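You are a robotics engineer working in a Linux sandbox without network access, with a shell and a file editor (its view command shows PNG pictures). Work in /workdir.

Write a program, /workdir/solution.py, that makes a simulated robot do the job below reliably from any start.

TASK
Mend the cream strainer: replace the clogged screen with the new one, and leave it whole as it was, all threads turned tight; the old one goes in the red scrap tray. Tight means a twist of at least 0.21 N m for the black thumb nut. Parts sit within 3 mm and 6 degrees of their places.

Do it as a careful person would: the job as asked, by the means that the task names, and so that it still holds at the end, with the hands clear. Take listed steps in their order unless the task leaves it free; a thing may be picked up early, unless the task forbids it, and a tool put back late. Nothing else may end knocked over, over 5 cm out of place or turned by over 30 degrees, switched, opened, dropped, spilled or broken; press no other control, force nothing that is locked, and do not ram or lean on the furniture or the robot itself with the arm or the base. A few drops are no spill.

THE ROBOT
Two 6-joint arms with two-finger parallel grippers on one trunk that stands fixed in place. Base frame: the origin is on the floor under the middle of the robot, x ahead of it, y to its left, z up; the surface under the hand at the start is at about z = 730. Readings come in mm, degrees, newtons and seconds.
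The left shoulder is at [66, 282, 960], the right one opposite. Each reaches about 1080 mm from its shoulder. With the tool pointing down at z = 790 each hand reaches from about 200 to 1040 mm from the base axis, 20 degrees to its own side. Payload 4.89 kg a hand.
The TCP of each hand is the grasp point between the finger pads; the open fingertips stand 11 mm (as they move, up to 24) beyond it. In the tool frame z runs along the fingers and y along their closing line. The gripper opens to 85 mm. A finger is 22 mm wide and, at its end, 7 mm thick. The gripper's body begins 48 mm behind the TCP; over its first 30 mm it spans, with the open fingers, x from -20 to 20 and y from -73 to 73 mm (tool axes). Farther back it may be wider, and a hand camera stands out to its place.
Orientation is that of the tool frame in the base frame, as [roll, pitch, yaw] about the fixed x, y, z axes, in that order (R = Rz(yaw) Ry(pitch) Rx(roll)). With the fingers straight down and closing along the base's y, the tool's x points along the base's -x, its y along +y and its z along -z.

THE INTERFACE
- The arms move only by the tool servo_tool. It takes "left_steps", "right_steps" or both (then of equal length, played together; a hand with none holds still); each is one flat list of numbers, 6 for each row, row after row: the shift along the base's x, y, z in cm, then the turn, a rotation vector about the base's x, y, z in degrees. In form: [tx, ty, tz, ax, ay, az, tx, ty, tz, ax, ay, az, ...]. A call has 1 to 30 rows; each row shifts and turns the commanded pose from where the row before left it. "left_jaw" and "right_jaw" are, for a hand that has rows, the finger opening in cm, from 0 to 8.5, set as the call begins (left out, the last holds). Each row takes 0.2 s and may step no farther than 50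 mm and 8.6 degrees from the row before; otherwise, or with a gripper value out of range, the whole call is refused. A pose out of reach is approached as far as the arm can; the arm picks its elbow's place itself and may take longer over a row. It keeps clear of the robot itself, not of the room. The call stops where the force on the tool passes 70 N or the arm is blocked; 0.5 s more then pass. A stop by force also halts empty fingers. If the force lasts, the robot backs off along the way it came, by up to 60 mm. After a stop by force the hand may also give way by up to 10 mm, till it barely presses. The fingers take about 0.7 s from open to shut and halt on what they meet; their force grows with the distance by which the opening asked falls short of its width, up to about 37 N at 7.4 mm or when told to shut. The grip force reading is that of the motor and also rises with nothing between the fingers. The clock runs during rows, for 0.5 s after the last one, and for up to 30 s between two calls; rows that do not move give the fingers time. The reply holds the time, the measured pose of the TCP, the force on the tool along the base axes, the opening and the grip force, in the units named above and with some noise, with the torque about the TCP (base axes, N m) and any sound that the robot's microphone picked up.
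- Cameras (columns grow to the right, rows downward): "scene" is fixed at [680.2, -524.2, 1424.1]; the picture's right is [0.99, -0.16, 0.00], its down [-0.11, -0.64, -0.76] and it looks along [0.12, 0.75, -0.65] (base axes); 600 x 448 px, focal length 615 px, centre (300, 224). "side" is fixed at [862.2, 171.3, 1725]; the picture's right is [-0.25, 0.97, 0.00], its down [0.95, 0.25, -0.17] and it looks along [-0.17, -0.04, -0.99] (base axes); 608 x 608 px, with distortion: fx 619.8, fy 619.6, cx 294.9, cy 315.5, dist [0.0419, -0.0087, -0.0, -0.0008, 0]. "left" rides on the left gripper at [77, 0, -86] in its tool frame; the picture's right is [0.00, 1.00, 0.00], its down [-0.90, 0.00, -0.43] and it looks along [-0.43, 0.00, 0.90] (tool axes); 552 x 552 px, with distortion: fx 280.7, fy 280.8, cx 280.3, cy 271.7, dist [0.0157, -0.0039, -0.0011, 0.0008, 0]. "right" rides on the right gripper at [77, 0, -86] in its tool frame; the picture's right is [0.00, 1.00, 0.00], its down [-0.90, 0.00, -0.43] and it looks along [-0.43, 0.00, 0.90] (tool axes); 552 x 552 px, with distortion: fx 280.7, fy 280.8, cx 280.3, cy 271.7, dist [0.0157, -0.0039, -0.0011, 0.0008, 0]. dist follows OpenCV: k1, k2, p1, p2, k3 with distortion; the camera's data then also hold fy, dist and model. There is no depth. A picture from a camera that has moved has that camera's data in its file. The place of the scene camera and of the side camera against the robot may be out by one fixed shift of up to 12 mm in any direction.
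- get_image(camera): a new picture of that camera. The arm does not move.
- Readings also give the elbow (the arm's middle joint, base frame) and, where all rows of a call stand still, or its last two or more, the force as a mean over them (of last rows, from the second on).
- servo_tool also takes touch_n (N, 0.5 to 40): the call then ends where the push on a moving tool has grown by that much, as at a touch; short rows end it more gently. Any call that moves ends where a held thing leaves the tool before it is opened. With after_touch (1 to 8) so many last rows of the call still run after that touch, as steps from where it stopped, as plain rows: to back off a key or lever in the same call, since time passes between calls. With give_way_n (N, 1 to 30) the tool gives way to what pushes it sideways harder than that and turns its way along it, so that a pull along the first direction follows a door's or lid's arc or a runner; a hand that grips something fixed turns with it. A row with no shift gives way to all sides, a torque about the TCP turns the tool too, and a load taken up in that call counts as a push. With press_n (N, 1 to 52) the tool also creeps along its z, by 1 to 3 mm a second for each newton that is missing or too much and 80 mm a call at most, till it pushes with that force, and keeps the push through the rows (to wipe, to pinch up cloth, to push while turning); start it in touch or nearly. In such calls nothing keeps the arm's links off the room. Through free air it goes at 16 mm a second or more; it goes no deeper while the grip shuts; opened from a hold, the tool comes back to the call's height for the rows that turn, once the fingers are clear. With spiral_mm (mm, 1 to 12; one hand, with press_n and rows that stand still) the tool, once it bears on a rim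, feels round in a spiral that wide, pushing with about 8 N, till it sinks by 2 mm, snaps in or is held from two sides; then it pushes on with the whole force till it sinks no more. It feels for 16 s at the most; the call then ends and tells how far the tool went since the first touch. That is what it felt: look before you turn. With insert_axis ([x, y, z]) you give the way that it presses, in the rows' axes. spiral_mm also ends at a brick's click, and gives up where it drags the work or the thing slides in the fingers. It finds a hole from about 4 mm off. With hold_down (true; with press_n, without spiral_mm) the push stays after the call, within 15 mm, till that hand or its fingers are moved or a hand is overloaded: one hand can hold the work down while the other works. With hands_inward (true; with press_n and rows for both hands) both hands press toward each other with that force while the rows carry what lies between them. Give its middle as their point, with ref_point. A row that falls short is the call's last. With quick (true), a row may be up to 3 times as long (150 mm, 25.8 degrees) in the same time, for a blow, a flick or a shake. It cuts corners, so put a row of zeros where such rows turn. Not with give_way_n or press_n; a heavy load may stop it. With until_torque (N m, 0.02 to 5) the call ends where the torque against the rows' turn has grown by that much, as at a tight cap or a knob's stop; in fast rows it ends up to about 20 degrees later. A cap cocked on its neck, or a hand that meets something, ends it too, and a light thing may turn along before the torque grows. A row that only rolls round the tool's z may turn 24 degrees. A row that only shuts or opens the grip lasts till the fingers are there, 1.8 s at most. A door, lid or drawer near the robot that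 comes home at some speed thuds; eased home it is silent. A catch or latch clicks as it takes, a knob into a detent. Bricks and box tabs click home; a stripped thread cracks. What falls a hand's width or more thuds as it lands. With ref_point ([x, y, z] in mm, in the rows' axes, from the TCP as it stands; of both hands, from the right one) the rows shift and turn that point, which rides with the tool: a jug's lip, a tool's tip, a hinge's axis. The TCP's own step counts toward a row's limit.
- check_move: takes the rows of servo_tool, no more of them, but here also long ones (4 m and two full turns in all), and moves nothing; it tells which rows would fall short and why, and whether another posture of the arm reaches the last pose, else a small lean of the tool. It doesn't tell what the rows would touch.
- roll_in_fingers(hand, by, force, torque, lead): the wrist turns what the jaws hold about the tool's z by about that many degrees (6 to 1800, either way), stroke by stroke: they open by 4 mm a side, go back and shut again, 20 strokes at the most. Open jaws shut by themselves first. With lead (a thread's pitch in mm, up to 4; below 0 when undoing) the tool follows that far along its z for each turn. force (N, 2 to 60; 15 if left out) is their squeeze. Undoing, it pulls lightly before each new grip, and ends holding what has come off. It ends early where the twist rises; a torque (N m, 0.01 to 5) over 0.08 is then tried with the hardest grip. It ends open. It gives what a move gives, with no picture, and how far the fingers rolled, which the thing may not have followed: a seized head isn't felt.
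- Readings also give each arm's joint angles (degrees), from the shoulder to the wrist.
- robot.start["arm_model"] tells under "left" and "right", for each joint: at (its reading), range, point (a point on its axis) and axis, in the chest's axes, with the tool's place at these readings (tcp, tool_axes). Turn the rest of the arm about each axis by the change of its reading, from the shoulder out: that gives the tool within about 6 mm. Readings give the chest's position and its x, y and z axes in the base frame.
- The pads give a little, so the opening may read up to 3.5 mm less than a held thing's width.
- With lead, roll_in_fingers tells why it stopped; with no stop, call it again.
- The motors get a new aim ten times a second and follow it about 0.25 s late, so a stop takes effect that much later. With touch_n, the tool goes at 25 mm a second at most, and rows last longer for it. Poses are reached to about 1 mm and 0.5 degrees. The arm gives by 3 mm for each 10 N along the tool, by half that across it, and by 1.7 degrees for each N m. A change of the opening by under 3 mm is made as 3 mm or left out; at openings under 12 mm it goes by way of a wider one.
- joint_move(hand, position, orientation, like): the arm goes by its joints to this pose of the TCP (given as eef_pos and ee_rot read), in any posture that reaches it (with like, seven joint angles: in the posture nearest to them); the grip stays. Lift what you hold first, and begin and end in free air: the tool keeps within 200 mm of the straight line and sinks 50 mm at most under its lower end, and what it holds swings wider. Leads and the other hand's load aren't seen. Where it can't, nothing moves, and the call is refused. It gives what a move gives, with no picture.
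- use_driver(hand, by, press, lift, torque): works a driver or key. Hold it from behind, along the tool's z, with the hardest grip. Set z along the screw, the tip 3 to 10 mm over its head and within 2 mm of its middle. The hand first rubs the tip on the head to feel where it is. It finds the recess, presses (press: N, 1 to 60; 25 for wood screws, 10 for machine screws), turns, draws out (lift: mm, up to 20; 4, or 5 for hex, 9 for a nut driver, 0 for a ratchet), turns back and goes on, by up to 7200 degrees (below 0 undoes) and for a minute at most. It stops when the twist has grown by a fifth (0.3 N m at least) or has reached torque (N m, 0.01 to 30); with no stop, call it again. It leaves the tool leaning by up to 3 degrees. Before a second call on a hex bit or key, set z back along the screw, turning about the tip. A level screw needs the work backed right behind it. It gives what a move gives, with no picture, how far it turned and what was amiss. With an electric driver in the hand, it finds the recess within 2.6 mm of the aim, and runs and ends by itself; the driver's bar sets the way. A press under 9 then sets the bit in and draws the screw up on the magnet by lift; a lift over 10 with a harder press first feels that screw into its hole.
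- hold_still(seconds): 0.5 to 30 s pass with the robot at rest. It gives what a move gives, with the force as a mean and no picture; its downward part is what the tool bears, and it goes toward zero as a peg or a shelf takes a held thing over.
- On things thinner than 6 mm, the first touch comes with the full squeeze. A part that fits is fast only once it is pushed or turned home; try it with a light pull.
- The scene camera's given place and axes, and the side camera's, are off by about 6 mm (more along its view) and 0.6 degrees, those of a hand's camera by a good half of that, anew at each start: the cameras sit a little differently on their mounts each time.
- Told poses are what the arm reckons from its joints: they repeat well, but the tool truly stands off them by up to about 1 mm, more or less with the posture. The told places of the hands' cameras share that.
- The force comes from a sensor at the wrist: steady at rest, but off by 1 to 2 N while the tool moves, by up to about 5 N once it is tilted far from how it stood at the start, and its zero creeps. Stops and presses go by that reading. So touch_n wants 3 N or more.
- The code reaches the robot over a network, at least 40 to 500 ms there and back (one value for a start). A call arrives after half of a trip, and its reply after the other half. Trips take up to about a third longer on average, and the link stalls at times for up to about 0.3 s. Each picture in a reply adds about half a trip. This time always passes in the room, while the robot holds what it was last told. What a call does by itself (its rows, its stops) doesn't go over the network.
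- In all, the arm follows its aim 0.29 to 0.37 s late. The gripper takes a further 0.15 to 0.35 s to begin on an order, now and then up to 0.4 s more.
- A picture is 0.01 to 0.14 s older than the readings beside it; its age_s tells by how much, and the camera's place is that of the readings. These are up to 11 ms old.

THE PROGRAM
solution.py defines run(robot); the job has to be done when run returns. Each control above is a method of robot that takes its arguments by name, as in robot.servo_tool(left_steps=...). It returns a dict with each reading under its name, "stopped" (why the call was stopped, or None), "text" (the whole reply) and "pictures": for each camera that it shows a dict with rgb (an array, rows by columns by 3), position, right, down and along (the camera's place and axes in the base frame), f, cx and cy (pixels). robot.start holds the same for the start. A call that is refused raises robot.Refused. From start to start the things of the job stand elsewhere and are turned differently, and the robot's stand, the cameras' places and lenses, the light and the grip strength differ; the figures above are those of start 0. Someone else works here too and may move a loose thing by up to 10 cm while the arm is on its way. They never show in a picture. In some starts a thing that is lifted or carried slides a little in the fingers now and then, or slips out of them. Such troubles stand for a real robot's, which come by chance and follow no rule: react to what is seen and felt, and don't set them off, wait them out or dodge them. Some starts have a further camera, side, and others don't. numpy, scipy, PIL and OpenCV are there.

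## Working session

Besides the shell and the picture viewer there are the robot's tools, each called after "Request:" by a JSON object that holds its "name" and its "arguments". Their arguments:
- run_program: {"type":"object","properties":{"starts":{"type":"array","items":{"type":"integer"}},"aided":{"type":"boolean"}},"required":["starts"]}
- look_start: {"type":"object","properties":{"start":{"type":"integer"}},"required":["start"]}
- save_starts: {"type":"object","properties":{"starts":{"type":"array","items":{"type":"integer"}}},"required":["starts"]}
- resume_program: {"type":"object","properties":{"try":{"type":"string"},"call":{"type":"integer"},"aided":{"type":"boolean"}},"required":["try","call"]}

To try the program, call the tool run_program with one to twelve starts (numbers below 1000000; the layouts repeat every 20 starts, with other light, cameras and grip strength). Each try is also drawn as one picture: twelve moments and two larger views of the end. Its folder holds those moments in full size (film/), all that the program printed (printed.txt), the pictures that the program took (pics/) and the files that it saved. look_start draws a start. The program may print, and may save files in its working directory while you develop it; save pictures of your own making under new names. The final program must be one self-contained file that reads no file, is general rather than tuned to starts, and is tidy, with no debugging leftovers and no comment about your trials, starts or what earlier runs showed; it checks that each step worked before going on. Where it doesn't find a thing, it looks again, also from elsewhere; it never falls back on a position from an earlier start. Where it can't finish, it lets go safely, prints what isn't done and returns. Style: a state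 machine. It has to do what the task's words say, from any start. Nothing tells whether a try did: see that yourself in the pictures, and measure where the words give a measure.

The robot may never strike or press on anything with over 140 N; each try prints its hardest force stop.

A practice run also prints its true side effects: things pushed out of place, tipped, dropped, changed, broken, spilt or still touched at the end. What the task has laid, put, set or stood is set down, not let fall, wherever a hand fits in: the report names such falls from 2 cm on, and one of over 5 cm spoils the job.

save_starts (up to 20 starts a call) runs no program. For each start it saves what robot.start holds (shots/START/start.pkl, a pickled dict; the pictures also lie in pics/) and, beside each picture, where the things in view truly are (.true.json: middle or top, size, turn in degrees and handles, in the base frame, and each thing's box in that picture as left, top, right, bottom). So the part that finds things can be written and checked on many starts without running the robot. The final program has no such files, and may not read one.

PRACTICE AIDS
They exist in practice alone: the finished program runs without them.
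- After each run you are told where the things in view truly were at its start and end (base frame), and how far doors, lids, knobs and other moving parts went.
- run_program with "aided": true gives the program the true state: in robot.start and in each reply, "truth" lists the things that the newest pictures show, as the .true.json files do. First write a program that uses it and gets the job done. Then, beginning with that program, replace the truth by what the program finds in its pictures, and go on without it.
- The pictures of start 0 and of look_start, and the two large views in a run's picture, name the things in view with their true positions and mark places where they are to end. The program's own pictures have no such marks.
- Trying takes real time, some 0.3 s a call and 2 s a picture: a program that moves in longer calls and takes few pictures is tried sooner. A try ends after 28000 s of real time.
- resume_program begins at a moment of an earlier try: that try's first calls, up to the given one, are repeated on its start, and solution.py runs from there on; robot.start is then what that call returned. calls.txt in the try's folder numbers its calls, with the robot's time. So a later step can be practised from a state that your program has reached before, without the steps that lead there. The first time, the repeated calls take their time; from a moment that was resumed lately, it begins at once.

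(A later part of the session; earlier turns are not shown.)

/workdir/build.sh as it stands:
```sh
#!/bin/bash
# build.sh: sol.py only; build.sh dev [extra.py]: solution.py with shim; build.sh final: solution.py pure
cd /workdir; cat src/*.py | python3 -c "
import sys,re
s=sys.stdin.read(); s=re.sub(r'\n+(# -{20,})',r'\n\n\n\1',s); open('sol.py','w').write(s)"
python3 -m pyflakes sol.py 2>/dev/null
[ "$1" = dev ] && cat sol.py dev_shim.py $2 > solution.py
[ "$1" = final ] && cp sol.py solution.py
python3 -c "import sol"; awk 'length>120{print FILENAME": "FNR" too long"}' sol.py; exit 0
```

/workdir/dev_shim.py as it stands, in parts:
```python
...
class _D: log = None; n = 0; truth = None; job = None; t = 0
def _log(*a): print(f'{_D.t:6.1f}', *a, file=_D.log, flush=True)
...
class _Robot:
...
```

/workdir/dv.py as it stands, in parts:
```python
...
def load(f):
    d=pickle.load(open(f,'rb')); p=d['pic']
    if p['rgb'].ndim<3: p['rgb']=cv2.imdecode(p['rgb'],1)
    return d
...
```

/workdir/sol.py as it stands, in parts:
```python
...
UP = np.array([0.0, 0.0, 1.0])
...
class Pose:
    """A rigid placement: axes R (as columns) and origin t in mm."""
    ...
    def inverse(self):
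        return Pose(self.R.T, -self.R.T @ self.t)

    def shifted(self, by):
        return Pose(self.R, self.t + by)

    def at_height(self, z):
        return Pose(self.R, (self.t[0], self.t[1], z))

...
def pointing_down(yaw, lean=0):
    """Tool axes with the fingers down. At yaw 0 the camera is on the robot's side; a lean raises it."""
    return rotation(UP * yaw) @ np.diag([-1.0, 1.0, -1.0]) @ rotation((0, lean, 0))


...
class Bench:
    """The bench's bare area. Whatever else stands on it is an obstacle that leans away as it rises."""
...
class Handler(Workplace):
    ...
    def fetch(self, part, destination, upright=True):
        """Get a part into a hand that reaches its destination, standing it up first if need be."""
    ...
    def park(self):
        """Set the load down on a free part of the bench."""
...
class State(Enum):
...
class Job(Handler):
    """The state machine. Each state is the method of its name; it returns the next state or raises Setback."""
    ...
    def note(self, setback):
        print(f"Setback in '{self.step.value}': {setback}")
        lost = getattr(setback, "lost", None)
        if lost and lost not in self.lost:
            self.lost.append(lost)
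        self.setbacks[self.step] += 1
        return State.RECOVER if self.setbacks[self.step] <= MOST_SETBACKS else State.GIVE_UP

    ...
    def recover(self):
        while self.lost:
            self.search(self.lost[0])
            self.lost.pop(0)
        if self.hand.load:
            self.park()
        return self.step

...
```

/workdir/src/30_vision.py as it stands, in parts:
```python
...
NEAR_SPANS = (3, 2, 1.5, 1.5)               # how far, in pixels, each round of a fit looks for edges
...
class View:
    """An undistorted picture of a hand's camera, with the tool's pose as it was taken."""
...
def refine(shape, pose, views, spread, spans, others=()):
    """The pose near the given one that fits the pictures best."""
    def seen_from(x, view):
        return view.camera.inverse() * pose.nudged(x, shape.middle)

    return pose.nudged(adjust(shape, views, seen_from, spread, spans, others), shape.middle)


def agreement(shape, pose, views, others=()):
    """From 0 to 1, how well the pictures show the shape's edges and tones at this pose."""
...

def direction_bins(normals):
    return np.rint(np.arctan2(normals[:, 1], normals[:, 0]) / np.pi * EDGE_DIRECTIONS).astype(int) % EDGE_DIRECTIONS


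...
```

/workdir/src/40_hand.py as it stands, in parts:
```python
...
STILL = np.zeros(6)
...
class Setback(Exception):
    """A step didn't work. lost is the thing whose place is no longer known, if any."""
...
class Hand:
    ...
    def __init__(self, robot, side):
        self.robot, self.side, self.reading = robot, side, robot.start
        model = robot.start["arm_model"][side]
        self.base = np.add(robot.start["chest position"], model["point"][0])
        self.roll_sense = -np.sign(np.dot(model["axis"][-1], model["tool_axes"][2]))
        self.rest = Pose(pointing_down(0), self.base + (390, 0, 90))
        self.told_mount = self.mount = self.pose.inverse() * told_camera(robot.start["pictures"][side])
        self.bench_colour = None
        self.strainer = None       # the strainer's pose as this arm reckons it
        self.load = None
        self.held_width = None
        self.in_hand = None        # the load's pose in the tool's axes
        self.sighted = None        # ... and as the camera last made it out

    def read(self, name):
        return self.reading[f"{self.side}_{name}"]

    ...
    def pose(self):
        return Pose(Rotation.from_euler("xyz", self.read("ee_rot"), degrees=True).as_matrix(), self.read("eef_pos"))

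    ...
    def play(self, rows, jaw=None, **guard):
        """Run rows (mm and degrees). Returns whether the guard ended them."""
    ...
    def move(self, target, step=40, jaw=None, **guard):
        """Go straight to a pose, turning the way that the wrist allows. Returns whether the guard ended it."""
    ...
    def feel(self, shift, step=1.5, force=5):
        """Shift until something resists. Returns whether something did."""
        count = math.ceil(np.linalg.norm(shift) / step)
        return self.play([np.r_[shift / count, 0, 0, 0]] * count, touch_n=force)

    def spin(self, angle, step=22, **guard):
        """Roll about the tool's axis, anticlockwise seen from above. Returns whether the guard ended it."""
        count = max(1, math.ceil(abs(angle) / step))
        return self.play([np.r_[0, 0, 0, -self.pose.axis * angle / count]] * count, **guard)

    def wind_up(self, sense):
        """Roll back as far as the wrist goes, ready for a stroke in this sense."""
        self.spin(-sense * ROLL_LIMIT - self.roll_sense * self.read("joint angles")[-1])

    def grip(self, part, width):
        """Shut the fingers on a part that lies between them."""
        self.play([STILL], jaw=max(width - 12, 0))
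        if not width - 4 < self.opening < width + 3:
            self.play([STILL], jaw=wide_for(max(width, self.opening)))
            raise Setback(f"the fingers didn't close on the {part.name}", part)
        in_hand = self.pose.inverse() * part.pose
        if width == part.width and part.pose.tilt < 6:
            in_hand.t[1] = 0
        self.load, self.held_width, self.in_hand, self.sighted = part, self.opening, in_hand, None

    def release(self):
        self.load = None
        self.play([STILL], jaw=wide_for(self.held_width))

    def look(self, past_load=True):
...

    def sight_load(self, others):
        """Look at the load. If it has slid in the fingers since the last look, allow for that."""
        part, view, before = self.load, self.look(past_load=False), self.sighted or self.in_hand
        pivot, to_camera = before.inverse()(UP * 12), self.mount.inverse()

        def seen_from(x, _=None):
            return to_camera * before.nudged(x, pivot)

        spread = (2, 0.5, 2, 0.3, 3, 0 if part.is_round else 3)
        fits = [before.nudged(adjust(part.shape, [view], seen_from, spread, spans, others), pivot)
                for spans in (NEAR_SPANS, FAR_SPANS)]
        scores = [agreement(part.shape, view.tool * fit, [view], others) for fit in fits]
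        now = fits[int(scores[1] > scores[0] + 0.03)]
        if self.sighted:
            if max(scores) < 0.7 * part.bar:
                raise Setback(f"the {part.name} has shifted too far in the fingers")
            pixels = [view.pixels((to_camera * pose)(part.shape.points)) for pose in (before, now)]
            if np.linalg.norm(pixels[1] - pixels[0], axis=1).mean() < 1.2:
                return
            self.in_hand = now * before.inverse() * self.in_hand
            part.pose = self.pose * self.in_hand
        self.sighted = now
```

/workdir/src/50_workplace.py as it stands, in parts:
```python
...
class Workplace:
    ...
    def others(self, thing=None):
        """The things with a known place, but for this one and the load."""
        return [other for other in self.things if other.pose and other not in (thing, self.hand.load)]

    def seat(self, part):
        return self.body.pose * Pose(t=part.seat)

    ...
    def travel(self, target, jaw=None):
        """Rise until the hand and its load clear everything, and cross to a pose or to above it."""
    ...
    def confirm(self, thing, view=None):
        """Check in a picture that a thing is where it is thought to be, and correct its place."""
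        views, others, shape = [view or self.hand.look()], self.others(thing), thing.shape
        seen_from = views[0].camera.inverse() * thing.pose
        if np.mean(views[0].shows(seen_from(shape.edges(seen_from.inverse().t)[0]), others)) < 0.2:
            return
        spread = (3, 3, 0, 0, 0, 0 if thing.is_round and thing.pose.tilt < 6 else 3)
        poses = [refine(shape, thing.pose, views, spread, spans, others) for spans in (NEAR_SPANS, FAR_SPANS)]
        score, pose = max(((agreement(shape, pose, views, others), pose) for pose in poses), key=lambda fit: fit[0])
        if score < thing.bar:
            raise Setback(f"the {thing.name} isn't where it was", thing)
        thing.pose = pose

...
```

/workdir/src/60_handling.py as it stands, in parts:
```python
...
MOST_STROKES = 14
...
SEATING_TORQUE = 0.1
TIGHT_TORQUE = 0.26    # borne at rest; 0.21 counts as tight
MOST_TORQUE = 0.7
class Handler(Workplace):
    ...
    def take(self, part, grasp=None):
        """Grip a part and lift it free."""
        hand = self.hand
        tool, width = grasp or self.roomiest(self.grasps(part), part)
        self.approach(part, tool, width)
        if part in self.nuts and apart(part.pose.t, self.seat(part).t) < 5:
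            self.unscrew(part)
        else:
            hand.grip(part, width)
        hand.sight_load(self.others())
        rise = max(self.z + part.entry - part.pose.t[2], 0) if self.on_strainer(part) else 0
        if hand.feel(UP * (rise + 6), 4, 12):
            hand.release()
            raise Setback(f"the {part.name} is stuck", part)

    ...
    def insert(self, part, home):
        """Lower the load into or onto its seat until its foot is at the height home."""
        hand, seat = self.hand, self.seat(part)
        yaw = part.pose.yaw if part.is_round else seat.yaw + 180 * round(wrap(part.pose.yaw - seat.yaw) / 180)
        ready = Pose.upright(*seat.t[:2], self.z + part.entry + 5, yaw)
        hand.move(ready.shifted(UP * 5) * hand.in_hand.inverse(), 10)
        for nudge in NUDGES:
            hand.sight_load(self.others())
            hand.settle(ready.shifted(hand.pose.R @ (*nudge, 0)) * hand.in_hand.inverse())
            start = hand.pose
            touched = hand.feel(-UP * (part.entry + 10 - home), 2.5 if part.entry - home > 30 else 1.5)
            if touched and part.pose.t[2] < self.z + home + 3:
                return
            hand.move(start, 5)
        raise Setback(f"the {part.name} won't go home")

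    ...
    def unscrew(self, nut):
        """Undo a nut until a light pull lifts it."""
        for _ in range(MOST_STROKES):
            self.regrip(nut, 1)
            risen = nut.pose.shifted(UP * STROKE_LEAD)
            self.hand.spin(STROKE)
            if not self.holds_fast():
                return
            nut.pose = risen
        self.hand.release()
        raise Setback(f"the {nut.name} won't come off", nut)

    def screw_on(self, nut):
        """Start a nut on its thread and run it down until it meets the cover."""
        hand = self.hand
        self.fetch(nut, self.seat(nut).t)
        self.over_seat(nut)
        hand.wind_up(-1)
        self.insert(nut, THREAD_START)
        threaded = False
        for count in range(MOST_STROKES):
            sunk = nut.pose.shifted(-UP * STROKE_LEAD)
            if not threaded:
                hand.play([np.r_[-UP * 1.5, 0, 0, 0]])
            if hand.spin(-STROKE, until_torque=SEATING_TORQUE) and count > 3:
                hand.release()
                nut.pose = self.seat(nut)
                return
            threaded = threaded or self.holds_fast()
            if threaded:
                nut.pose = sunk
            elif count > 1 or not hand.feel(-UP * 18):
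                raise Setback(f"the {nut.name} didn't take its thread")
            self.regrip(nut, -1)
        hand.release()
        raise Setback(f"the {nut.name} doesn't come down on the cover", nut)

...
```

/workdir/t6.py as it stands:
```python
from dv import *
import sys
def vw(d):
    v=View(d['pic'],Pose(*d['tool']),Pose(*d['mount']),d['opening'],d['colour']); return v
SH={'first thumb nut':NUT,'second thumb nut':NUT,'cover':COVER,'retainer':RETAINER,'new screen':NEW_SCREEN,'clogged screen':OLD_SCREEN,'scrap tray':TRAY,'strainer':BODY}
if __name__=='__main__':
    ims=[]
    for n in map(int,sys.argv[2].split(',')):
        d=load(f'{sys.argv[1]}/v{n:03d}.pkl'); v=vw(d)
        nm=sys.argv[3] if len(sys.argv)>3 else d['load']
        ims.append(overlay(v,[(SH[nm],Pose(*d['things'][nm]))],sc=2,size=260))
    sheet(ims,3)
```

View /workdir/tmp/a.png

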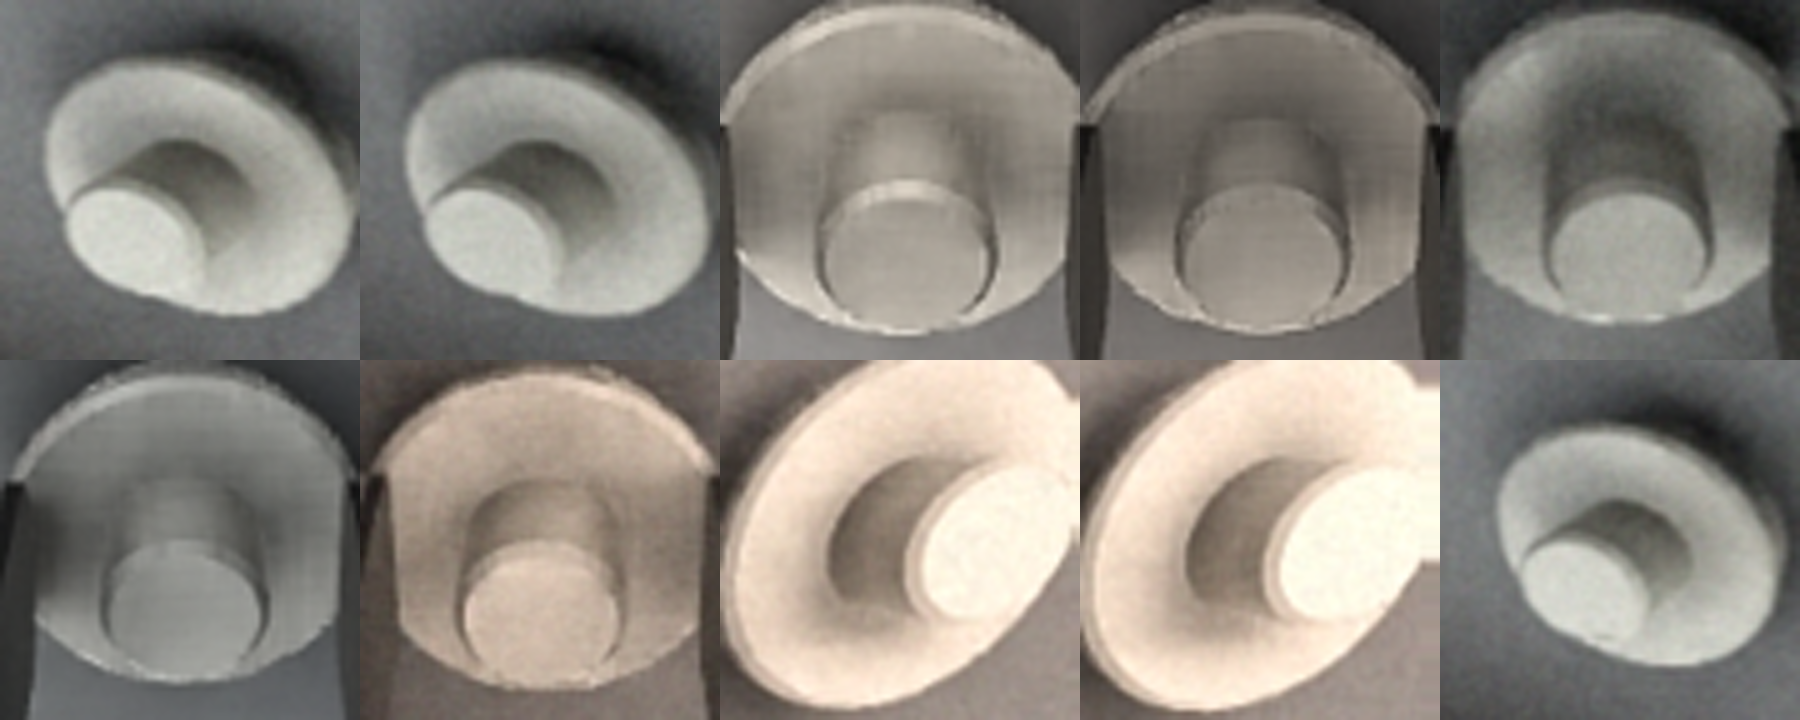

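```bash
cd /workdir && cp -r src src_v1 && python3 - <<'E'
import re
def sub(f,a,b):
    s=open(f).read(); assert s.count(a)==1,(f,a,s.count(a)); open(f,'w').write(s.replace(a,b))
# in-hand sighting
s=open('src/40_hand.py').read()
i=s.index('    def sight_load')
s=s[:i]+'''    def sight_load(self, others):
        """Look at the load, and allow for its having slid down in the fingers."""
        part, view = self.load, self.look(past_load=False)
        held = view.tool * self.in_hand
        fits = [refine(part.shape, held.shifted(-UP * slide), [view], (0.3, 0.3, 1, 0.2, 0.2, 0.5), NEAR_SPANS, others)
                for slide in range(0, 15, 2)]
        score, fit = ranked(part.shape, fits, [view], others)[0]
        if score < 0.7 * part.bar:
            raise Setback(f"the {part.name} has shifted in the fingers")
        if held.t[2] - fit.t[2] > 1.5:
            self.in_hand = view.tool.inverse() * held.at_height(fit.t[2])
            part.pose = self.pose * self.in_hand
'''
open('src/40_hand.py','w').write(s)
sub('src/40_hand.py',"        self.sighted = None        # ... and as the camera last made it out\n","")
sub('src/40_hand.py',"self.load, self.held_width, self.in_hand, self.sighted = part, self.opening, in_hand, None","self.load, self.held_width, self.in_hand = part, self.opening, in_hand")
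sub('src/30_vision.py','''def direction_bins(''','''def ranked(shape, poses, views, others):
    """(agreement, pose) for each of the poses, best first."""
    return sorted(((agreement(shape, pose, views, others), pose) for pose in poses), key=lambda fit: -fit[0])


def direction_bins(''')
sub('src/50_workplace.py',"score, pose = max(((agreement(shape, pose, views, others), pose) for pose in poses), key=lambda fit: fit[0])","score, pose = ranked(shape, poses, views, others)[0]")
sub('src/60_handling.py',"        hand.sight_load(self.others())\n        rise","        rise")
sub('src/60_handling.py',"hand.feel(-UP * (part.entry + 10 - home), 2.5 if part.entry - home > 30 else 1.5)\n            if touched and part.pose.t[2] < self.z + home + 3:","hand.feel(-UP * (part.entry + 13 - home), 2.5 if part.entry - home > 30 else 1.5)\n            if touched and part.pose.t[2] < self.z + home + 4:")
sub('src/60_handling.py',"TIGHT_TORQUE = 0.26 ","TIGHT_TORQUE = 0.235")
s=open('src/60_handling.py').read()
i=s.index('        hand.wind_up(-1)\n        for _ in range(MOST_STROKES):\n            unloaded')
s=s[:i]+'''        for _ in range(MOST_STROKES):
            hand.wind_up(-1)
            unloaded = hand.read("moment")[2]
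            hand.grip(nut, nut.width)
            limited = hand.spin(-30, 1.5, until_torque=MOST_TORQUE)
            torque = MOST_TORQUE if limited else hand.read("moment")[2] - unloaded
            if torque < SEATING_TORQUE:
                hand.spin(-200, until_torque=SEATING_TORQUE)
            hand.release()
            nut.pose = self.seat(nut)
            borne = borne + 1 if torque > TIGHT_TORQUE else 0
            if borne == 2:
                return
        raise Setback(f"the {nut.name} won't turn tight", nut)
'''
open('src/60_handling.py','w').write(s)
E
cat > rs.py <<'E'

# ---- resume harness (dev)
def restore(job, run, n, step):
    def ld(k):
        d = _pk.load(open(f'/workdir/runs/{run}/v{k:03d}.pkl', 'rb')); d['pic']['rgb'] = cv2.imdecode(d['pic']['rgb'], 1); return d
    ds = [ld(k) for k in range(n + 1)]
    for h in job.hands:
        d = [d for d in ds if d['hand'] == h.side][-1]
        h.mount = Pose(*d['mount']); h.bench_colour = d['colour']; h.strainer = Pose(*d['things']['strainer'])
        if d is ds[-1]: job.hand = h
    def things(d):
        for t in job.things:
            if t.name in d['things']: t.pose = Pose(*d['things'][t.name])
    H = {h.side: h for h in job.hands}
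    things(ds[14]); job.z = job.body.pose.t[2]
    views = [View(d['pic'], Pose(*d['tool']), H[d['hand']].mount, d['opening'], d['colour']) for d in ds[8:14] + ds[2:8]]
    for v, k in zip(views, [*range(8, 14), *range(2, 8)]): v.n = -k
    job.survey_views = views
    job.bench = Bench(views, job.body.pose, job.others())
    things(ds[-1]); job.step = step
def drop(job, part, place, height=125, yaw=0, shove=(0, 0, 0)):
    """let the held part fall"""
    h = job.hand
    job.travel(Pose(pointing_down(yaw), (*place, job.z + height + part.hold)))
    h.move(Pose(pointing_down(yaw), (*place, job.z + height + part.hold)))
    h.load = None
    h.play([np.r_[np.array(shove, float), 0, 0, 0]] * 5, jaw=85); h.play([STILL] * 10)
    _log('DROPPED', part.name)
def retrying(job, f):
    """run f with the job's recovery"""
    for _ in range(6):
        try:
            job.recover(); return f()
        except (Setback, job.robot.Refused) as e: job.note(e); job.setbacks[job.step] = 0
    _log('GIVE UP')
E
grep -n "STATE\|CONFIRM 3[0-9]" runs/010_start0/log.txt | head -30; grep -B3 "STATE FIT_NEW" runs/010_start0/log.txt | cut -c1-200; sed -n 1,5p runs/010_start0/calls.txt | cut -c1-200; python3 -c "
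from dv import *
d=load('runs/010_start0/v032.pkl')
for k,p in d['things'].items(): print(k,p[1].round())"
```

```text
1:   0.0 STATE FIND_STRAINER
6:   7.1 STATE SURVEY
26:  86.5 STATE FIND_SPARES
29:  86.5 STATE UNDO_NUTS
133: 351.6 STATE TAKE_OFF_COVER
151: 379.0 STATE TAKE_OUT_RETAINER
170: 406.9 STATE SCRAP_OLD_SCREEN
186: 431.4 CONFIRM 30 scrap tray [0.68, 0.81] ERR [-1.3, -2.3, 0.2] tilt 0/0 yaw 3.9/4.0
192: 440.4 CONFIRM 31 scrap tray [0.69, 0.69] ERR [-1.0, -2.1, 0.2] tilt 0/0 yaw 3.5/4.0
195: 446.3 CONFIRM 32 scrap tray [0.8, 0.8] ERR [-1.2, -1.7, 0.2] tilt 0/0 yaw 3.8/4.0
196: 446.3 CONFIRM 32 clogged screen [0.94, 0.94] ERR [0.5, 0.4, 0.2] tilt 0/0 yaw 90.2/-90.0
197: 446.3 STATE FIT_NEW_SCREEN
199: 449.4 CONFIRM 33 new screen [0.87, 0.87] ERR [-0.4, -0.3, 0.2] tilt 0/0 yaw -0.1/-70.0
201: 451.8 CONFIRM 34 new screen [0.9, 0.9] ERR [-0.1, -0.4, 0.2] tilt 0/0 yaw -0.1/-70.0
203: 454.4 CONFIRM 35 new screen [0.86, 0.87] ERR [-0.4, 0.0, 0.2] tilt 0/0 yaw -0.1/-70.0
216: 478.4 CONFIRM 38 new screen [0.58, 0.73] ERR [0.8, -0.4, 0.2] tilt 0/0 yaw 60.2/-10.0
217: 478.4 STATE FIT_RETAINER
220: 482.7 CONFIRM 39 retainer [0.87, 0.87] ERR [0.4, -0.8, 0.7] tilt 0/0 yaw 105.2/-75.0
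237: 505.5 STATE FIT_COVER
257: 534.6 STATE FIT_NUTS
368: 782.8 STATE TIGHTEN_NUTS
399: 850.2 STATE INSPECT
 446.3   191 l 13 [-0.2, -0.3, 32.7, -0.0, -0.1, -89.8] {'left_jaw': 8.5} -> [814.3, -18.7, 899.9] [-179.8, 0.0, -180.0] F [0.3, 0.2, -0.3] Mz -0.01 o 84.7 j7 21.3  
 446.3 CONFIRM 32 scrap tray [0.8, 0.8] ERR [-1.2, -1.7, 0.2] tilt 0/0 yaw 3.8/4.0
 446.3 CONFIRM 32 clogged screen [0.94, 0.94] ERR [0.5, 0.4, 0.2] tilt 0/0 yaw 90.2/-90.0
 446.3 STATE FIT_NEW_SCREEN
1 2.2 s servo_tool
2 4.6 s servo_tool
3 5.0 s get_image
4 7.1 s servo_tool
5 7.4 s get_image
strainer [750. 105. 730.]
scrap tray [814. -19. 730.]
new screen [797. 217. 730.]
first thumb nut [645. 108. 730.]
second thumb nut [654. 180. 730.]
cover [645. -36. 730.]
retainer [627. 252. 730.]
clogged screen [814. -19. 734.]
```

```bash
cd /workdir && python3 - <<'E'
s=open('rs.py').read()
s=s.replace("yaw=0, shove=(0, 0, 0)):","yaw=0, lean=0, shove=(0, 0, 0)):").replace("h.move(Pose(pointing_down(yaw), (*place, job.z + height + part.hold)))","h.move(Pose(pointing_down(yaw, lean), (*place, job.z + height + part.hold)))")
s=s.replace("    h.load = None\n","    part.pose = h.pose * h.in_hand; h.load = None\n")
open('rs.py','w').write(s)
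E
cat rs.py > x1.py; cat >> x1.py <<'E'
def DEV(job):
    restore(job, '010_start0', 32, State.FIT_NEW_SCREEN)
    for part, place, lean in ((job.new_screen, (770, 240), 15), (job.retainer, (640, 260), 45), (job.nuts[1], (650, 190), 30)):
        _log('STATE TEST', part.name)
        retrying(job, lambda: job.fetch(part, job.body.middle))
        drop(job, part, place, height=70, lean=lean)
        job.lost = [part]
        retrying(job, lambda: job.fetch(part, job.body.middle))
        if job.hand.load: job.park()
E
./build.sh dev x1.py; sed -n 190,194p runs/010_start0/calls.txt
```

```text
190 442.7 s servo_tool
191 446.3 s servo_tool
192 446.6 s get_image
193 449.4 s servo_tool
194 449.7 s get_image
```

Request:
{"name": "resume_program", "arguments": {"try": "010_start0", "call": 192, "aided": true}}

```text
start 0: the program crashed; ended at 447 s after 0 calls; force stops 0; side effects: none; picture: runs/011_start0/film.png
truly, at the start (base frame, mm): new screen middle [797.0, 216.0, 765.0], turned -70.0 degrees; strainer cover middle [750.0, 105.0, 825.0], turned -90.0 degrees; black thumb nut middle [750.0, 163.0, 832.0], turned -90.0 degrees; black thumb nut middle [750.0, 47.0, 832.0], turned -90.0 degrees; scrap top [815.0, -17.0, 734.0], turned 4.0 degrees; pink mould sleeve middle [700.0, -280.0, 752.0], turned -90.0 degrees; blue mould sleeve middle [750.0, -280.0, 752.0], turned -90.0 degrees; filling plate middle [615.0, -313.0, 737.0], turned -90.0 degrees; blue mould sleeve middle [700.0, -330.0, 752.0], turned -90.0 degrees; dial thermometer middle [799.0, -331.0, 763.0], turned -90.0 degrees; pink mould sleeve middle [750.0, -330.0, 752.0], turned -90.0 degrees; red scrap tray middle [815.0, -17.0, 745.0], turned 4.0 degrees; blue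 eye shadow middle [665.0, 454.0, 734.0], turned -90.0 degrees; sleeve rack middle [750.0, -330.0, 741.0], turned -90.0 degrees; brown eye shadow middle [727.0, 454.0, 734.0], turned -90.0 degrees; pink mould sleeve middle [700.0, -380.0, 752.0], turned -90.0 degrees
truly, at the end (base frame, mm): new screen middle [797.0, 216.0, 765.0], turned -70.0 degrees; screen retainer middle [627.0, 253.0, 741.0], turned -75.0 degrees; strainer cover middle [646.0, -36.0, 747.0], turned -105.0 degrees; black thumb nut middle [646.0, 108.0, 748.0], turned 175.0 degrees; black thumb nut middle [654.0, 180.0, 748.0], turned -110.0 degrees; clogged screen middle [814.0, -19.0, 769.0], turned -90.0 degrees; scrap top [815.0, -17.0, 734.0], turned 4.0 degrees; red scrap tray middle [815.0, -17.0, 745.0], turned 4.0 degrees; blue mould sleeve middle [750.0, -280.0, 752.0], turned -90.0 degrees; pink mould sleeve middle [700.0, -280.0, 752.0], turned -90.0 degrees; dial thermometer middle [799.0, -331.0, 763.0], turned -90.0 degrees; pink mould sleeve middle [750.0, -330.0, 752.0], turned -90.0 degrees; sleeve rack middle [750.0, -330.0, 741.0], turned -90.0 degrees; cream strainer leaflet middle [1091.0, 208.0, 863.0], turned -82.0 degrees; blue mould sleeve middle [700.0, -330.0, 752.0], turned -90.0 degrees; filling plate middle [615.0, -313.0, 737.0], turned -90.0 degrees
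Traceback (most recent call last):
  File "solution.py", line 1565, in run
    _D.log = open('log.txt', 'w'); _D.job = Job(_Robot(robot)); t0 = _time.time()
                                            ~~~^^^^^^^^^^^^^^^
  File "solution.py", line 1345, in __init__
    super().__init__(robot)
    ~~~~~~~~~~~~~~~~^^^^^^^
  File "solution.py", line 806, in __init__
    self.hands = [Hand(robot, "left"), Hand(robot, "right")]
                                       ~~~~^^^^^^^^^^^^^^^^
  File "solution.py", line 657, in __init__
    self.told_mount = self.mount = self.pose.inverse() * told_camera(robot.start["pictures"][side])
                                                                     ~~~~~~~~~~~~~~~~~~~~~~~^^^^^^
KeyError: 'right'
```

```bash
cd /workdir && ls shots | tr '\n' ' ' && python3 - <<'E'
s=open('dev_shim.py').read()
s=s.replace("_D.log = open('log.txt', 'w'); _D.job = Job(_Robot(robot)); t0 = _time.time()","""_D.log = open('log.txt', 'w'); r = _Robot(robot); t0 = _time.time()
    if 'START' in globals(): r.start = _pk.load(open(f'/workdir/shots/{START}/start.pkl', 'rb'))
    _D.job = Job(r)
    if 'START' in globals():
        now = robot.hold_still(seconds=0.5)
        for h in _D.job.hands: h.reading = now""")
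open('dev_shim.py','w').write(s)
E
echo "START = 0" >> x1.py; ./build.sh dev x1.py
```

```text
0 1 10 11 12 13 14 15 16 17 18 19 2 3 4 5 6 7 8 9 
```

Request:
{"name": "resume_program", "arguments": {"try": "010_start0", "call": 192, "aided": true}}

```text
start 0: the program ran to its end; ended at 1485 s after 400 calls; force stops 0; side effects: none; picture: runs/012_start0/film.png
truly, at the start (base frame, mm): new screen middle [797.0, 216.0, 765.0], turned -70.0 degrees; strainer cover middle [750.0, 105.0, 825.0], turned -90.0 degrees; black thumb nut middle [750.0, 163.0, 832.0], turned -90.0 degrees; black thumb nut middle [750.0, 47.0, 832.0], turned -90.0 degrees; scrap top [815.0, -17.0, 734.0], turned 4.0 degrees; pink mould sleeve middle [700.0, -280.0, 752.0], turned -90.0 degrees; blue mould sleeve middle [750.0, -280.0, 752.0], turned -90.0 degrees; filling plate middle [615.0, -313.0, 737.0], turned -90.0 degrees; blue mould sleeve middle [700.0, -330.0, 752.0], turned -90.0 degrees; dial thermometer middle [799.0, -331.0, 763.0], turned -90.0 degrees; pink mould sleeve middle [750.0, -330.0, 752.0], turned -90.0 degrees; red scrap tray middle [815.0, -17.0, 745.0], turned 4.0 degrees; blue eye shadow middle [665.0, 454.0, 734.0], turned -90.0 degrees; sleeve rack middle [750.0, -330.0, 741.0], turned -90.0 degrees; brown eye shadow middle [727.0, 454.0, 734.0], turned -90.0 degrees; pink mould sleeve middle [700.0, -380.0, 752.0], turned -90.0 degrees
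truly, at the end (base frame, mm): new screen middle [708.0, -153.0, 749.0], turned -42.0 degrees; screen retainer middle [627.0, 253.0, 741.0], turned -44.0 degrees; strainer cover middle [646.0, -36.0, 747.0], turned -105.0 degrees; black thumb nut middle [646.0, 108.0, 748.0], turned 175.0 degrees; black thumb nut middle [759.0, 200.0, 742.0], turned -92.0 degrees; clogged screen middle [817.0, -17.0, 769.0], turned -89.0 degrees; scrap top [815.0, -17.0, 734.0], turned 4.0 degrees; red scrap tray middle [815.0, -17.0, 745.0], turned 4.0 degrees; brown eye shadow middle [727.0, 454.0, 734.0], turned -90.0 degrees; green eye shadow middle [789.0, 454.0, 734.0], turned -90.0 degrees; blue eye shadow middle [665.0, 454.0, 734.0], turned -90.0 degrees; cream eye shadow middle [727.0, 511.0, 734.0], turned -90.0 degrees; orange eye shadow middle [789.0, 511.0, 734.0], turned -90.0 degrees; cream strainer leaflet middle [1091.0, 208.0, 863.0], turned -82.0 degrees; grey eye shadow middle [665.0, 511.0, 734.0], turned -90.0 degrees; filling plate middle [615.0, -313.0, 737.0], turned -90.0 degrees
Setback in 'fit the new screen': the fingers met something on their way to the new screen
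Setback in 'fit the new screen': the fingers met something on their way to the new screen
Setback in 'fit the new screen': the fingers met something on their way to the new screen
Setback in 'fit the new screen': the fingers met something on their way to the new screen
Setback in 'fit the new screen': the fingers met something on their way to the new screen
Setback in 'fit the new screen': the fingers met something on their way to the new screen
Setback in 'fit the new screen': the fingers met something on their way to the second thumb nut
Setback in 'fit the new screen': the fingers met something on their way to the second thumb nut
Setback in 'fit the new screen': the fingers met something on their way to the second thumb nut
Setback in 'fit the new screen': the fingers met something on their way to the second thumb nut
Setback in 'fit the new screen': the fingers met something on their way to the second thumb nut
Setback in 'fit the new screen': the fingers met something on their way to the second thumb nut
sim 1485.0 real 1646 pics 144
```

```bash
cd /workdir && grep -v "^ *[0-9.]* *[0-9]* [lr] " runs/012_start0/log.txt | cut -c1-190 | head -70; grep -B3 "SETBACK" runs/012_start0/log.txt | grep " l \| r " | cut -c1-220 | sed -n '1,4p;15,18p'
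```

```text
   0.0 STATE TEST new screen
   0.0 STATE RECOVER
 451.9 CONFIRM 0 new screen [0.87, 0.87] ERR [-0.1, 0.0, 0.2] tilt 0/0 yaw -0.1/-70.0
 454.2 CONFIRM 1 new screen [0.89, 0.89] ERR [-0.1, -0.0, 0.2] tilt 0/0 yaw -0.1/-70.0
 456.8 CONFIRM 2 new screen [0.9, 0.9] ERR [-0.0, -0.3, 0.2] tilt 0/0 yaw -0.1/-70.0
 475.5 DROPPED new screen
 475.5 STATE RECOVER
 488.7 PICK [3, 4, 5] new screen [0.87, 0.86, 0.59, 0.52, 0.52] [699.6, 226.1, 748.7] ERR [-0.4, 0.1, -0.3] tilt 90/90 yaw 99.9/-80.0
 525.4 PICK [6, 7, 8] new screen [0.86, 0.86, 0.68, 0.68, 0.54] [699.8, 226.3, 749.3] ERR [-0.2, 0.3, 0.3] tilt 91/90 yaw -80.1/-80.0
 532.1 CONFIRM 9 new screen [0.73, 0.73] ERR [-0.1, 0.7, 0.3] tilt 91/90 yaw -80.0/-80.0
 534.8 CONFIRM 10 new screen [0.63, 0.62] ERR [-0.0, 0.5, 0.3] tilt 91/90 yaw -80.2/-80.0
 538.3 CONFIRM 11 new screen [0.68, 0.68] ERR [0.1, 0.8, 0.3] tilt 91/90 yaw -80.0/-80.0
 561.7 DOWN [1.0, 0.3, -0.1]
 574.3 PICK [12, 13, 14] new screen [0.87, 0.86, 0.63, 0.6, 0.56] [701.8, -145.5, 748.8] ERR [-0.2, 0.5, -0.2] tilt 90/90 yaw 138.6/138.0
 582.6 CONFIRM 15 new screen [0.85, 0.84] ERR [-0.1, 0.5, -0.2] tilt 90/90 yaw 138.7/138.0
 585.4 CONFIRM 16 new screen [0.72, 0.72] ERR [-0.2, 0.5, -0.2] tilt 90/90 yaw 138.4/138.0
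 589.0 CONFIRM 17 new screen [0.69, 0.7] ERR [-0.0, 0.5, -0.2] tilt 90/90 yaw 138.4/138.0
 604.7 DOWN [0.2, -0.2, -0.1]
 617.4 PICK [18, 19, 20] new screen [0.88, 0.87, 0.64, 0.62, 0.59] [708.3, -153.9, 748.8] ERR [0.3, 0.1, -0.2] tilt 90/90 yaw 138.6/138.0
 626.4 CONFIRM 21 new screen [0.8, 0.8] ERR [-0.4, 0.0, -0.2] tilt 90/90 yaw 138.5/138.0
 629.2 CONFIRM 22 new screen [0.57, 0.56] ERR [-0.3, -0.7, -0.2] tilt 90/90 yaw 138.5/138.0
 631.2 SETBACK the fingers met something on their way to the new screen [0.57, 0.56] view 22 ERR [-0.3, -0.7, -0.2] tilt 90/90 yaw 138.5/138.0
 631.2 STATE RECOVER
 643.9 PICK [23, 24, 25] new screen [0.83, 0.83, 0.66, 0.58, 0.58] [708.4, -153.7, 749.6] ERR [0.4, 0.3, 0.6] tilt 88/90 yaw -41.5/138.0
 681.1 PICK [26, 27, 28] new screen [0.86, 0.85, 0.63, 0.61, 0.61] [708.3, -153.7, 748.7] ERR [0.3, 0.3, -0.3] tilt 90/90 yaw 138.6/138.0
 687.9 CONFIRM 29 new screen [0.8, 0.79] ERR [-0.1, -0.0, -0.3] tilt 90/90 yaw 138.5/138.0
 690.6 CONFIRM 30 new screen [0.52, 0.5] ERR [-0.1, -0.5, -0.3] tilt 90/90 yaw 138.5/138.0
 692.7 SETBACK the fingers met something on their way to the new screen [0.52, 0.5] view 30 ERR [-0.1, -0.5, -0.3] tilt 90/90 yaw 138.5/138.0
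 692.7 STATE RECOVER
 705.3 PICK [31, 32, 33] new screen [0.83, 0.82, 0.62, 0.59, 0.58] [708.4, -153.6, 749.5] ERR [0.4, 0.4, 0.5] tilt 89/90 yaw -41.4/138.0
 742.6 PICK [34, 35, 36] new screen [0.87, 0.87, 0.63, 0.61, 0.57] [708.4, -153.8, 748.7] ERR [0.4, 0.2, -0.3] tilt 90/90 yaw 138.6/138.0
 749.7 CONFIRM 37 new screen [0.81, 0.82] ERR [0.0, -0.0, -0.3] tilt 90/90 yaw 138.7/138.0
 752.5 CONFIRM 38 new screen [0.52, 0.52] ERR [-0.3, -0.8, -0.3] tilt 90/90 yaw 138.4/138.0
 754.6 SETBACK the fingers met something on their way to the new screen [0.52, 0.52] view 38 ERR [-0.3, -0.8, -0.3] tilt 90/90 yaw 138.4/138.0
 754.6 STATE RECOVER
 767.2 PICK [39, 40, 41] new screen [0.81, 0.81, 0.58, 0.58, 0.5] [708.6, -153.6, 749.3] ERR [0.6, 0.4, 0.3] tilt 89/90 yaw -41.4/138.0
 802.5 PICK [42, 43, 44] new screen [0.85, 0.84, 0.63, 0.62, 0.62] [708.3, -153.8, 748.7] ERR [0.3, 0.2, -0.3] tilt 90/90 yaw -41.3/138.0
 809.2 CONFIRM 45 new screen [0.77, 0.77] ERR [0.3, 0.1, -0.3] tilt 90/90 yaw -41.5/138.0
 812.0 CONFIRM 46 new screen [0.72, 0.72] ERR [0.5, -0.0, -0.3] tilt 90/90 yaw -41.2/138.0
 815.5 CONFIRM 47 new screen [0.65, 0.66] ERR [0.2, 0.0, -0.3] tilt 90/90 yaw -41.3/138.0
 843.7 DOWN [0.2, -0.2, -0.0]
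 856.2 PICK [48, 49, 50] new screen [0.86, 0.85, 0.63, 0.6, 0.55] [707.9, -152.7, 748.7] ERR [-0.1, 0.3, -0.3] tilt 90/90 yaw 138.7/-42.0
 864.9 CONFIRM 51 new screen [0.81, 0.81] ERR [-0.4, 0.2, -0.3] tilt 90/90 yaw 138.6/-42.0
 867.7 CONFIRM 52 new screen [0.55, 0.55] ERR [-0.2, -0.7, -0.3] tilt 90/90 yaw 138.6/-42.0
 869.9 SETBACK the fingers met something on their way to the new screen [0.55, 0.55] view 52 ERR [-0.2, -0.7, -0.3] tilt 90/90 yaw 138.6/-42.0
 869.9 STATE RECOVER
 882.5 PICK [53, 54, 55] new screen [0.84, 0.83, 0.57, 0.56, 0.5] [708.5, -152.3, 750.1] ERR [0.5, 0.7, 1.1] tilt 92/90 yaw -40.7/-42.0
 915.1 PICK [56, 57, 58] new screen [0.87, 0.87, 0.65, 0.61, 0.61] [708.0, -152.7, 748.7] ERR [0.0, 0.3, -0.3] tilt 90/90 yaw 138.7/-42.0
 921.1 CONFIRM 59 new screen [0.79, 0.79] ERR [-0.3, 0.0, -0.3] tilt 90/90 yaw 138.6/-42.0
 923.8 CONFIRM 60 new screen [0.47, 0.47] ERR [-0.3, -0.4, -0.3] tilt 90/90 yaw 138.5/-42.0
 925.9 SETBACK the fingers met something on their way to the new screen [0.47, 0.47] view 60 ERR [-0.3, -0.4, -0.3] tilt 90/90 yaw 138.5/-42.0
 925.9 STATE RECOVER
 938.5 PICK [61, 62, 63] new screen [0.83, 0.83, 0.58, 0.57, 0.57] [708.1, -152.6, 749.9] ERR [0.1, 0.4, 0.9] tilt 92/90 yaw -40.7/-42.0
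 976.1 PICK [64, 65, 66] new screen [0.88, 0.86, 0.62, 0.6, 0.59] [708.0, -152.6, 748.7] ERR [-0.0, 0.4, -0.3] tilt 90/90 yaw 138.6/-42.0
 982.8 CONFIRM 67 new screen [0.84, 0.83] ERR [-0.4, 0.0, -0.3] tilt 90/90 yaw 138.7/-42.0
 985.6 CONFIRM 68 new screen [0.53, 0.53] ERR [-0.5, -0.4, -0.3] tilt 90/90 yaw 138.5/-42.0
 987.6 SETBACK the fingers met something on their way to the new screen [0.53, 0.53] view 68 ERR [-0.5, -0.4, -0.3] tilt 90/90 yaw 138.5/-42.0
 987.6 GIVE UP
 987.6 STATE TEST retainer
 987.6 STATE RECOVER
1000.2 PICK [69, 70, 71] new screen [0.79, 0.78, 0.57, 0.57, 0.54] [708.0, -152.8, 749.8] ERR [0.0, 0.2, 0.8] tilt 88/90 yaw 139.0/-42.0
1034.5 PICK [72, 73, 74] new screen [0.87, 0.87, 0.62, 0.61, 0.61] [707.9, -152.6, 748.7] ERR [-0.1, 0.4, -0.3] tilt 90/90 yaw 138.6/-42.0
1041.8 CONFIRM 75 retainer [0.89, 0.9] ERR [0.1, -0.0, 0.7] tilt 0/0 yaw 105.2/-75.0
1044.7 CONFIRM 76 retainer [0.76, 0.76] ERR [0.1, 0.3, 0.7] tilt 0/0 yaw 105.2/-75.0
1047.2 CONFIRM 77 retainer [0.68, 0.67] ERR [-0.3, 0.4, 0.7] tilt 0/0 yaw 105.2/-75.0
1069.8 DROPPED retainer
1069.8 STATE RECOVER
1083.0 PICK [78, 79, 80] retainer [0.79, 0.68, 0.62, 0.62, 0.57] [629.2, 277.3, 743.9] ERR [0.2, -0.7, 0.9] tilt 134/131 yaw -17.8/3.0
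1111.4 PICK [81, 82, 83] retainer [0.77, 0.77, 0.57, 0.54, 0.5] [629.4, 277.0, 743.9] ERR [0.4, -1.0, 0.9] tilt 134/131 yaw -9.7/3.0
1117.0 CONFIRM 84 retainer [0.8, 0.81] ERR [0.6, -1.3, 0.9] tilt 134/131 yaw -10.4/3.0
 629.2   74 l 6 [-0.9, 0.1, -70.1, -0.3, 0.1, 0.1]  -> [721.9, -139.0, 799.2] [179.9, 44.3, 48.4] F [0.7, 0.0, 4.4] Mz -0.04 o 51.1 j7 -118.3  
 631.2   76 l 11 [-0.7, -0.5, -43.1, -0.5, 0.5, 0.1] {'touch_n': 5} -> [721.8, -139.4, 798.1] [-179.8, 44.0, 48.8] F [1.4, 0.2, 2.0] Mz -0.11 o 51.1 j7 -117.8 row 3 (left hand): the force on the tool changed by as much 
 690.6   92 l 6 [-0.5, -0.7, -71.0, 0.2, 0.3, -0.0]  -> [721.4, -138.8, 798.6] [-179.8, 44.0, 48.7] F [1.7, 0.2, 3.3] Mz -0.12 o 51.1 j7 -117.9  
 692.7   94 l 11 [0.0, -0.4, -42.5, -0.8, 0.6, -0.1] {'touch_n': 5} -> [722.0, -139.0, 797.4] [179.8, 43.6, 48.7] F [1.4, 0.6, 1.6] Mz -0.03 o 51.1 j7 -117.5 row 3 (left hand): the force on the tool changed by as much 
1309.8   322 l 2 [-2.4, -2.4, -2.5, 0.1, 0.5, -0.2]  -> [750.2, 194.3, 790.8] [179.8, -0.1, -140.9] F [7.5, 11.1, 8.0] Mz 0.1 o 46.3 j7 46.6  
1311.5   323 l 9 [-1.5, -2.0, -35.0, -0.1, -0.2, -0.6] {'touch_n': 5} -> [751.3, 194.9, 786.8] [-179.1, -0.3, -141.0] F [1.0, 0.3, 6.9] Mz -0.01 o 47.3 j7 46.2 row 4 (left hand): the force on the tool changed by as much 
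1353.8   341 l 2 [-2.0, -1.6, -3.1, 0.0, 0.0, -0.3]  -> [750.8, 193.4, 791.1] [-179.6, -0.1, -141.1] F [8.4, 7.6, 8.3] Mz 0.15 o 46.8 j7 46.3  
1355.2   342 l 9 [-2.0, -1.2, -35.3, 0.4, 0.2, -0.3] {'touch_n': 5} -> [751.2, 194.3, 791.6] [-179.3, 0.0, -141.1] F [0.9, 1.3, 5.7] Mz 0.0 o 46.8 j7 46.2 row 3 (left hand): the force on the tool changed by as much 
```

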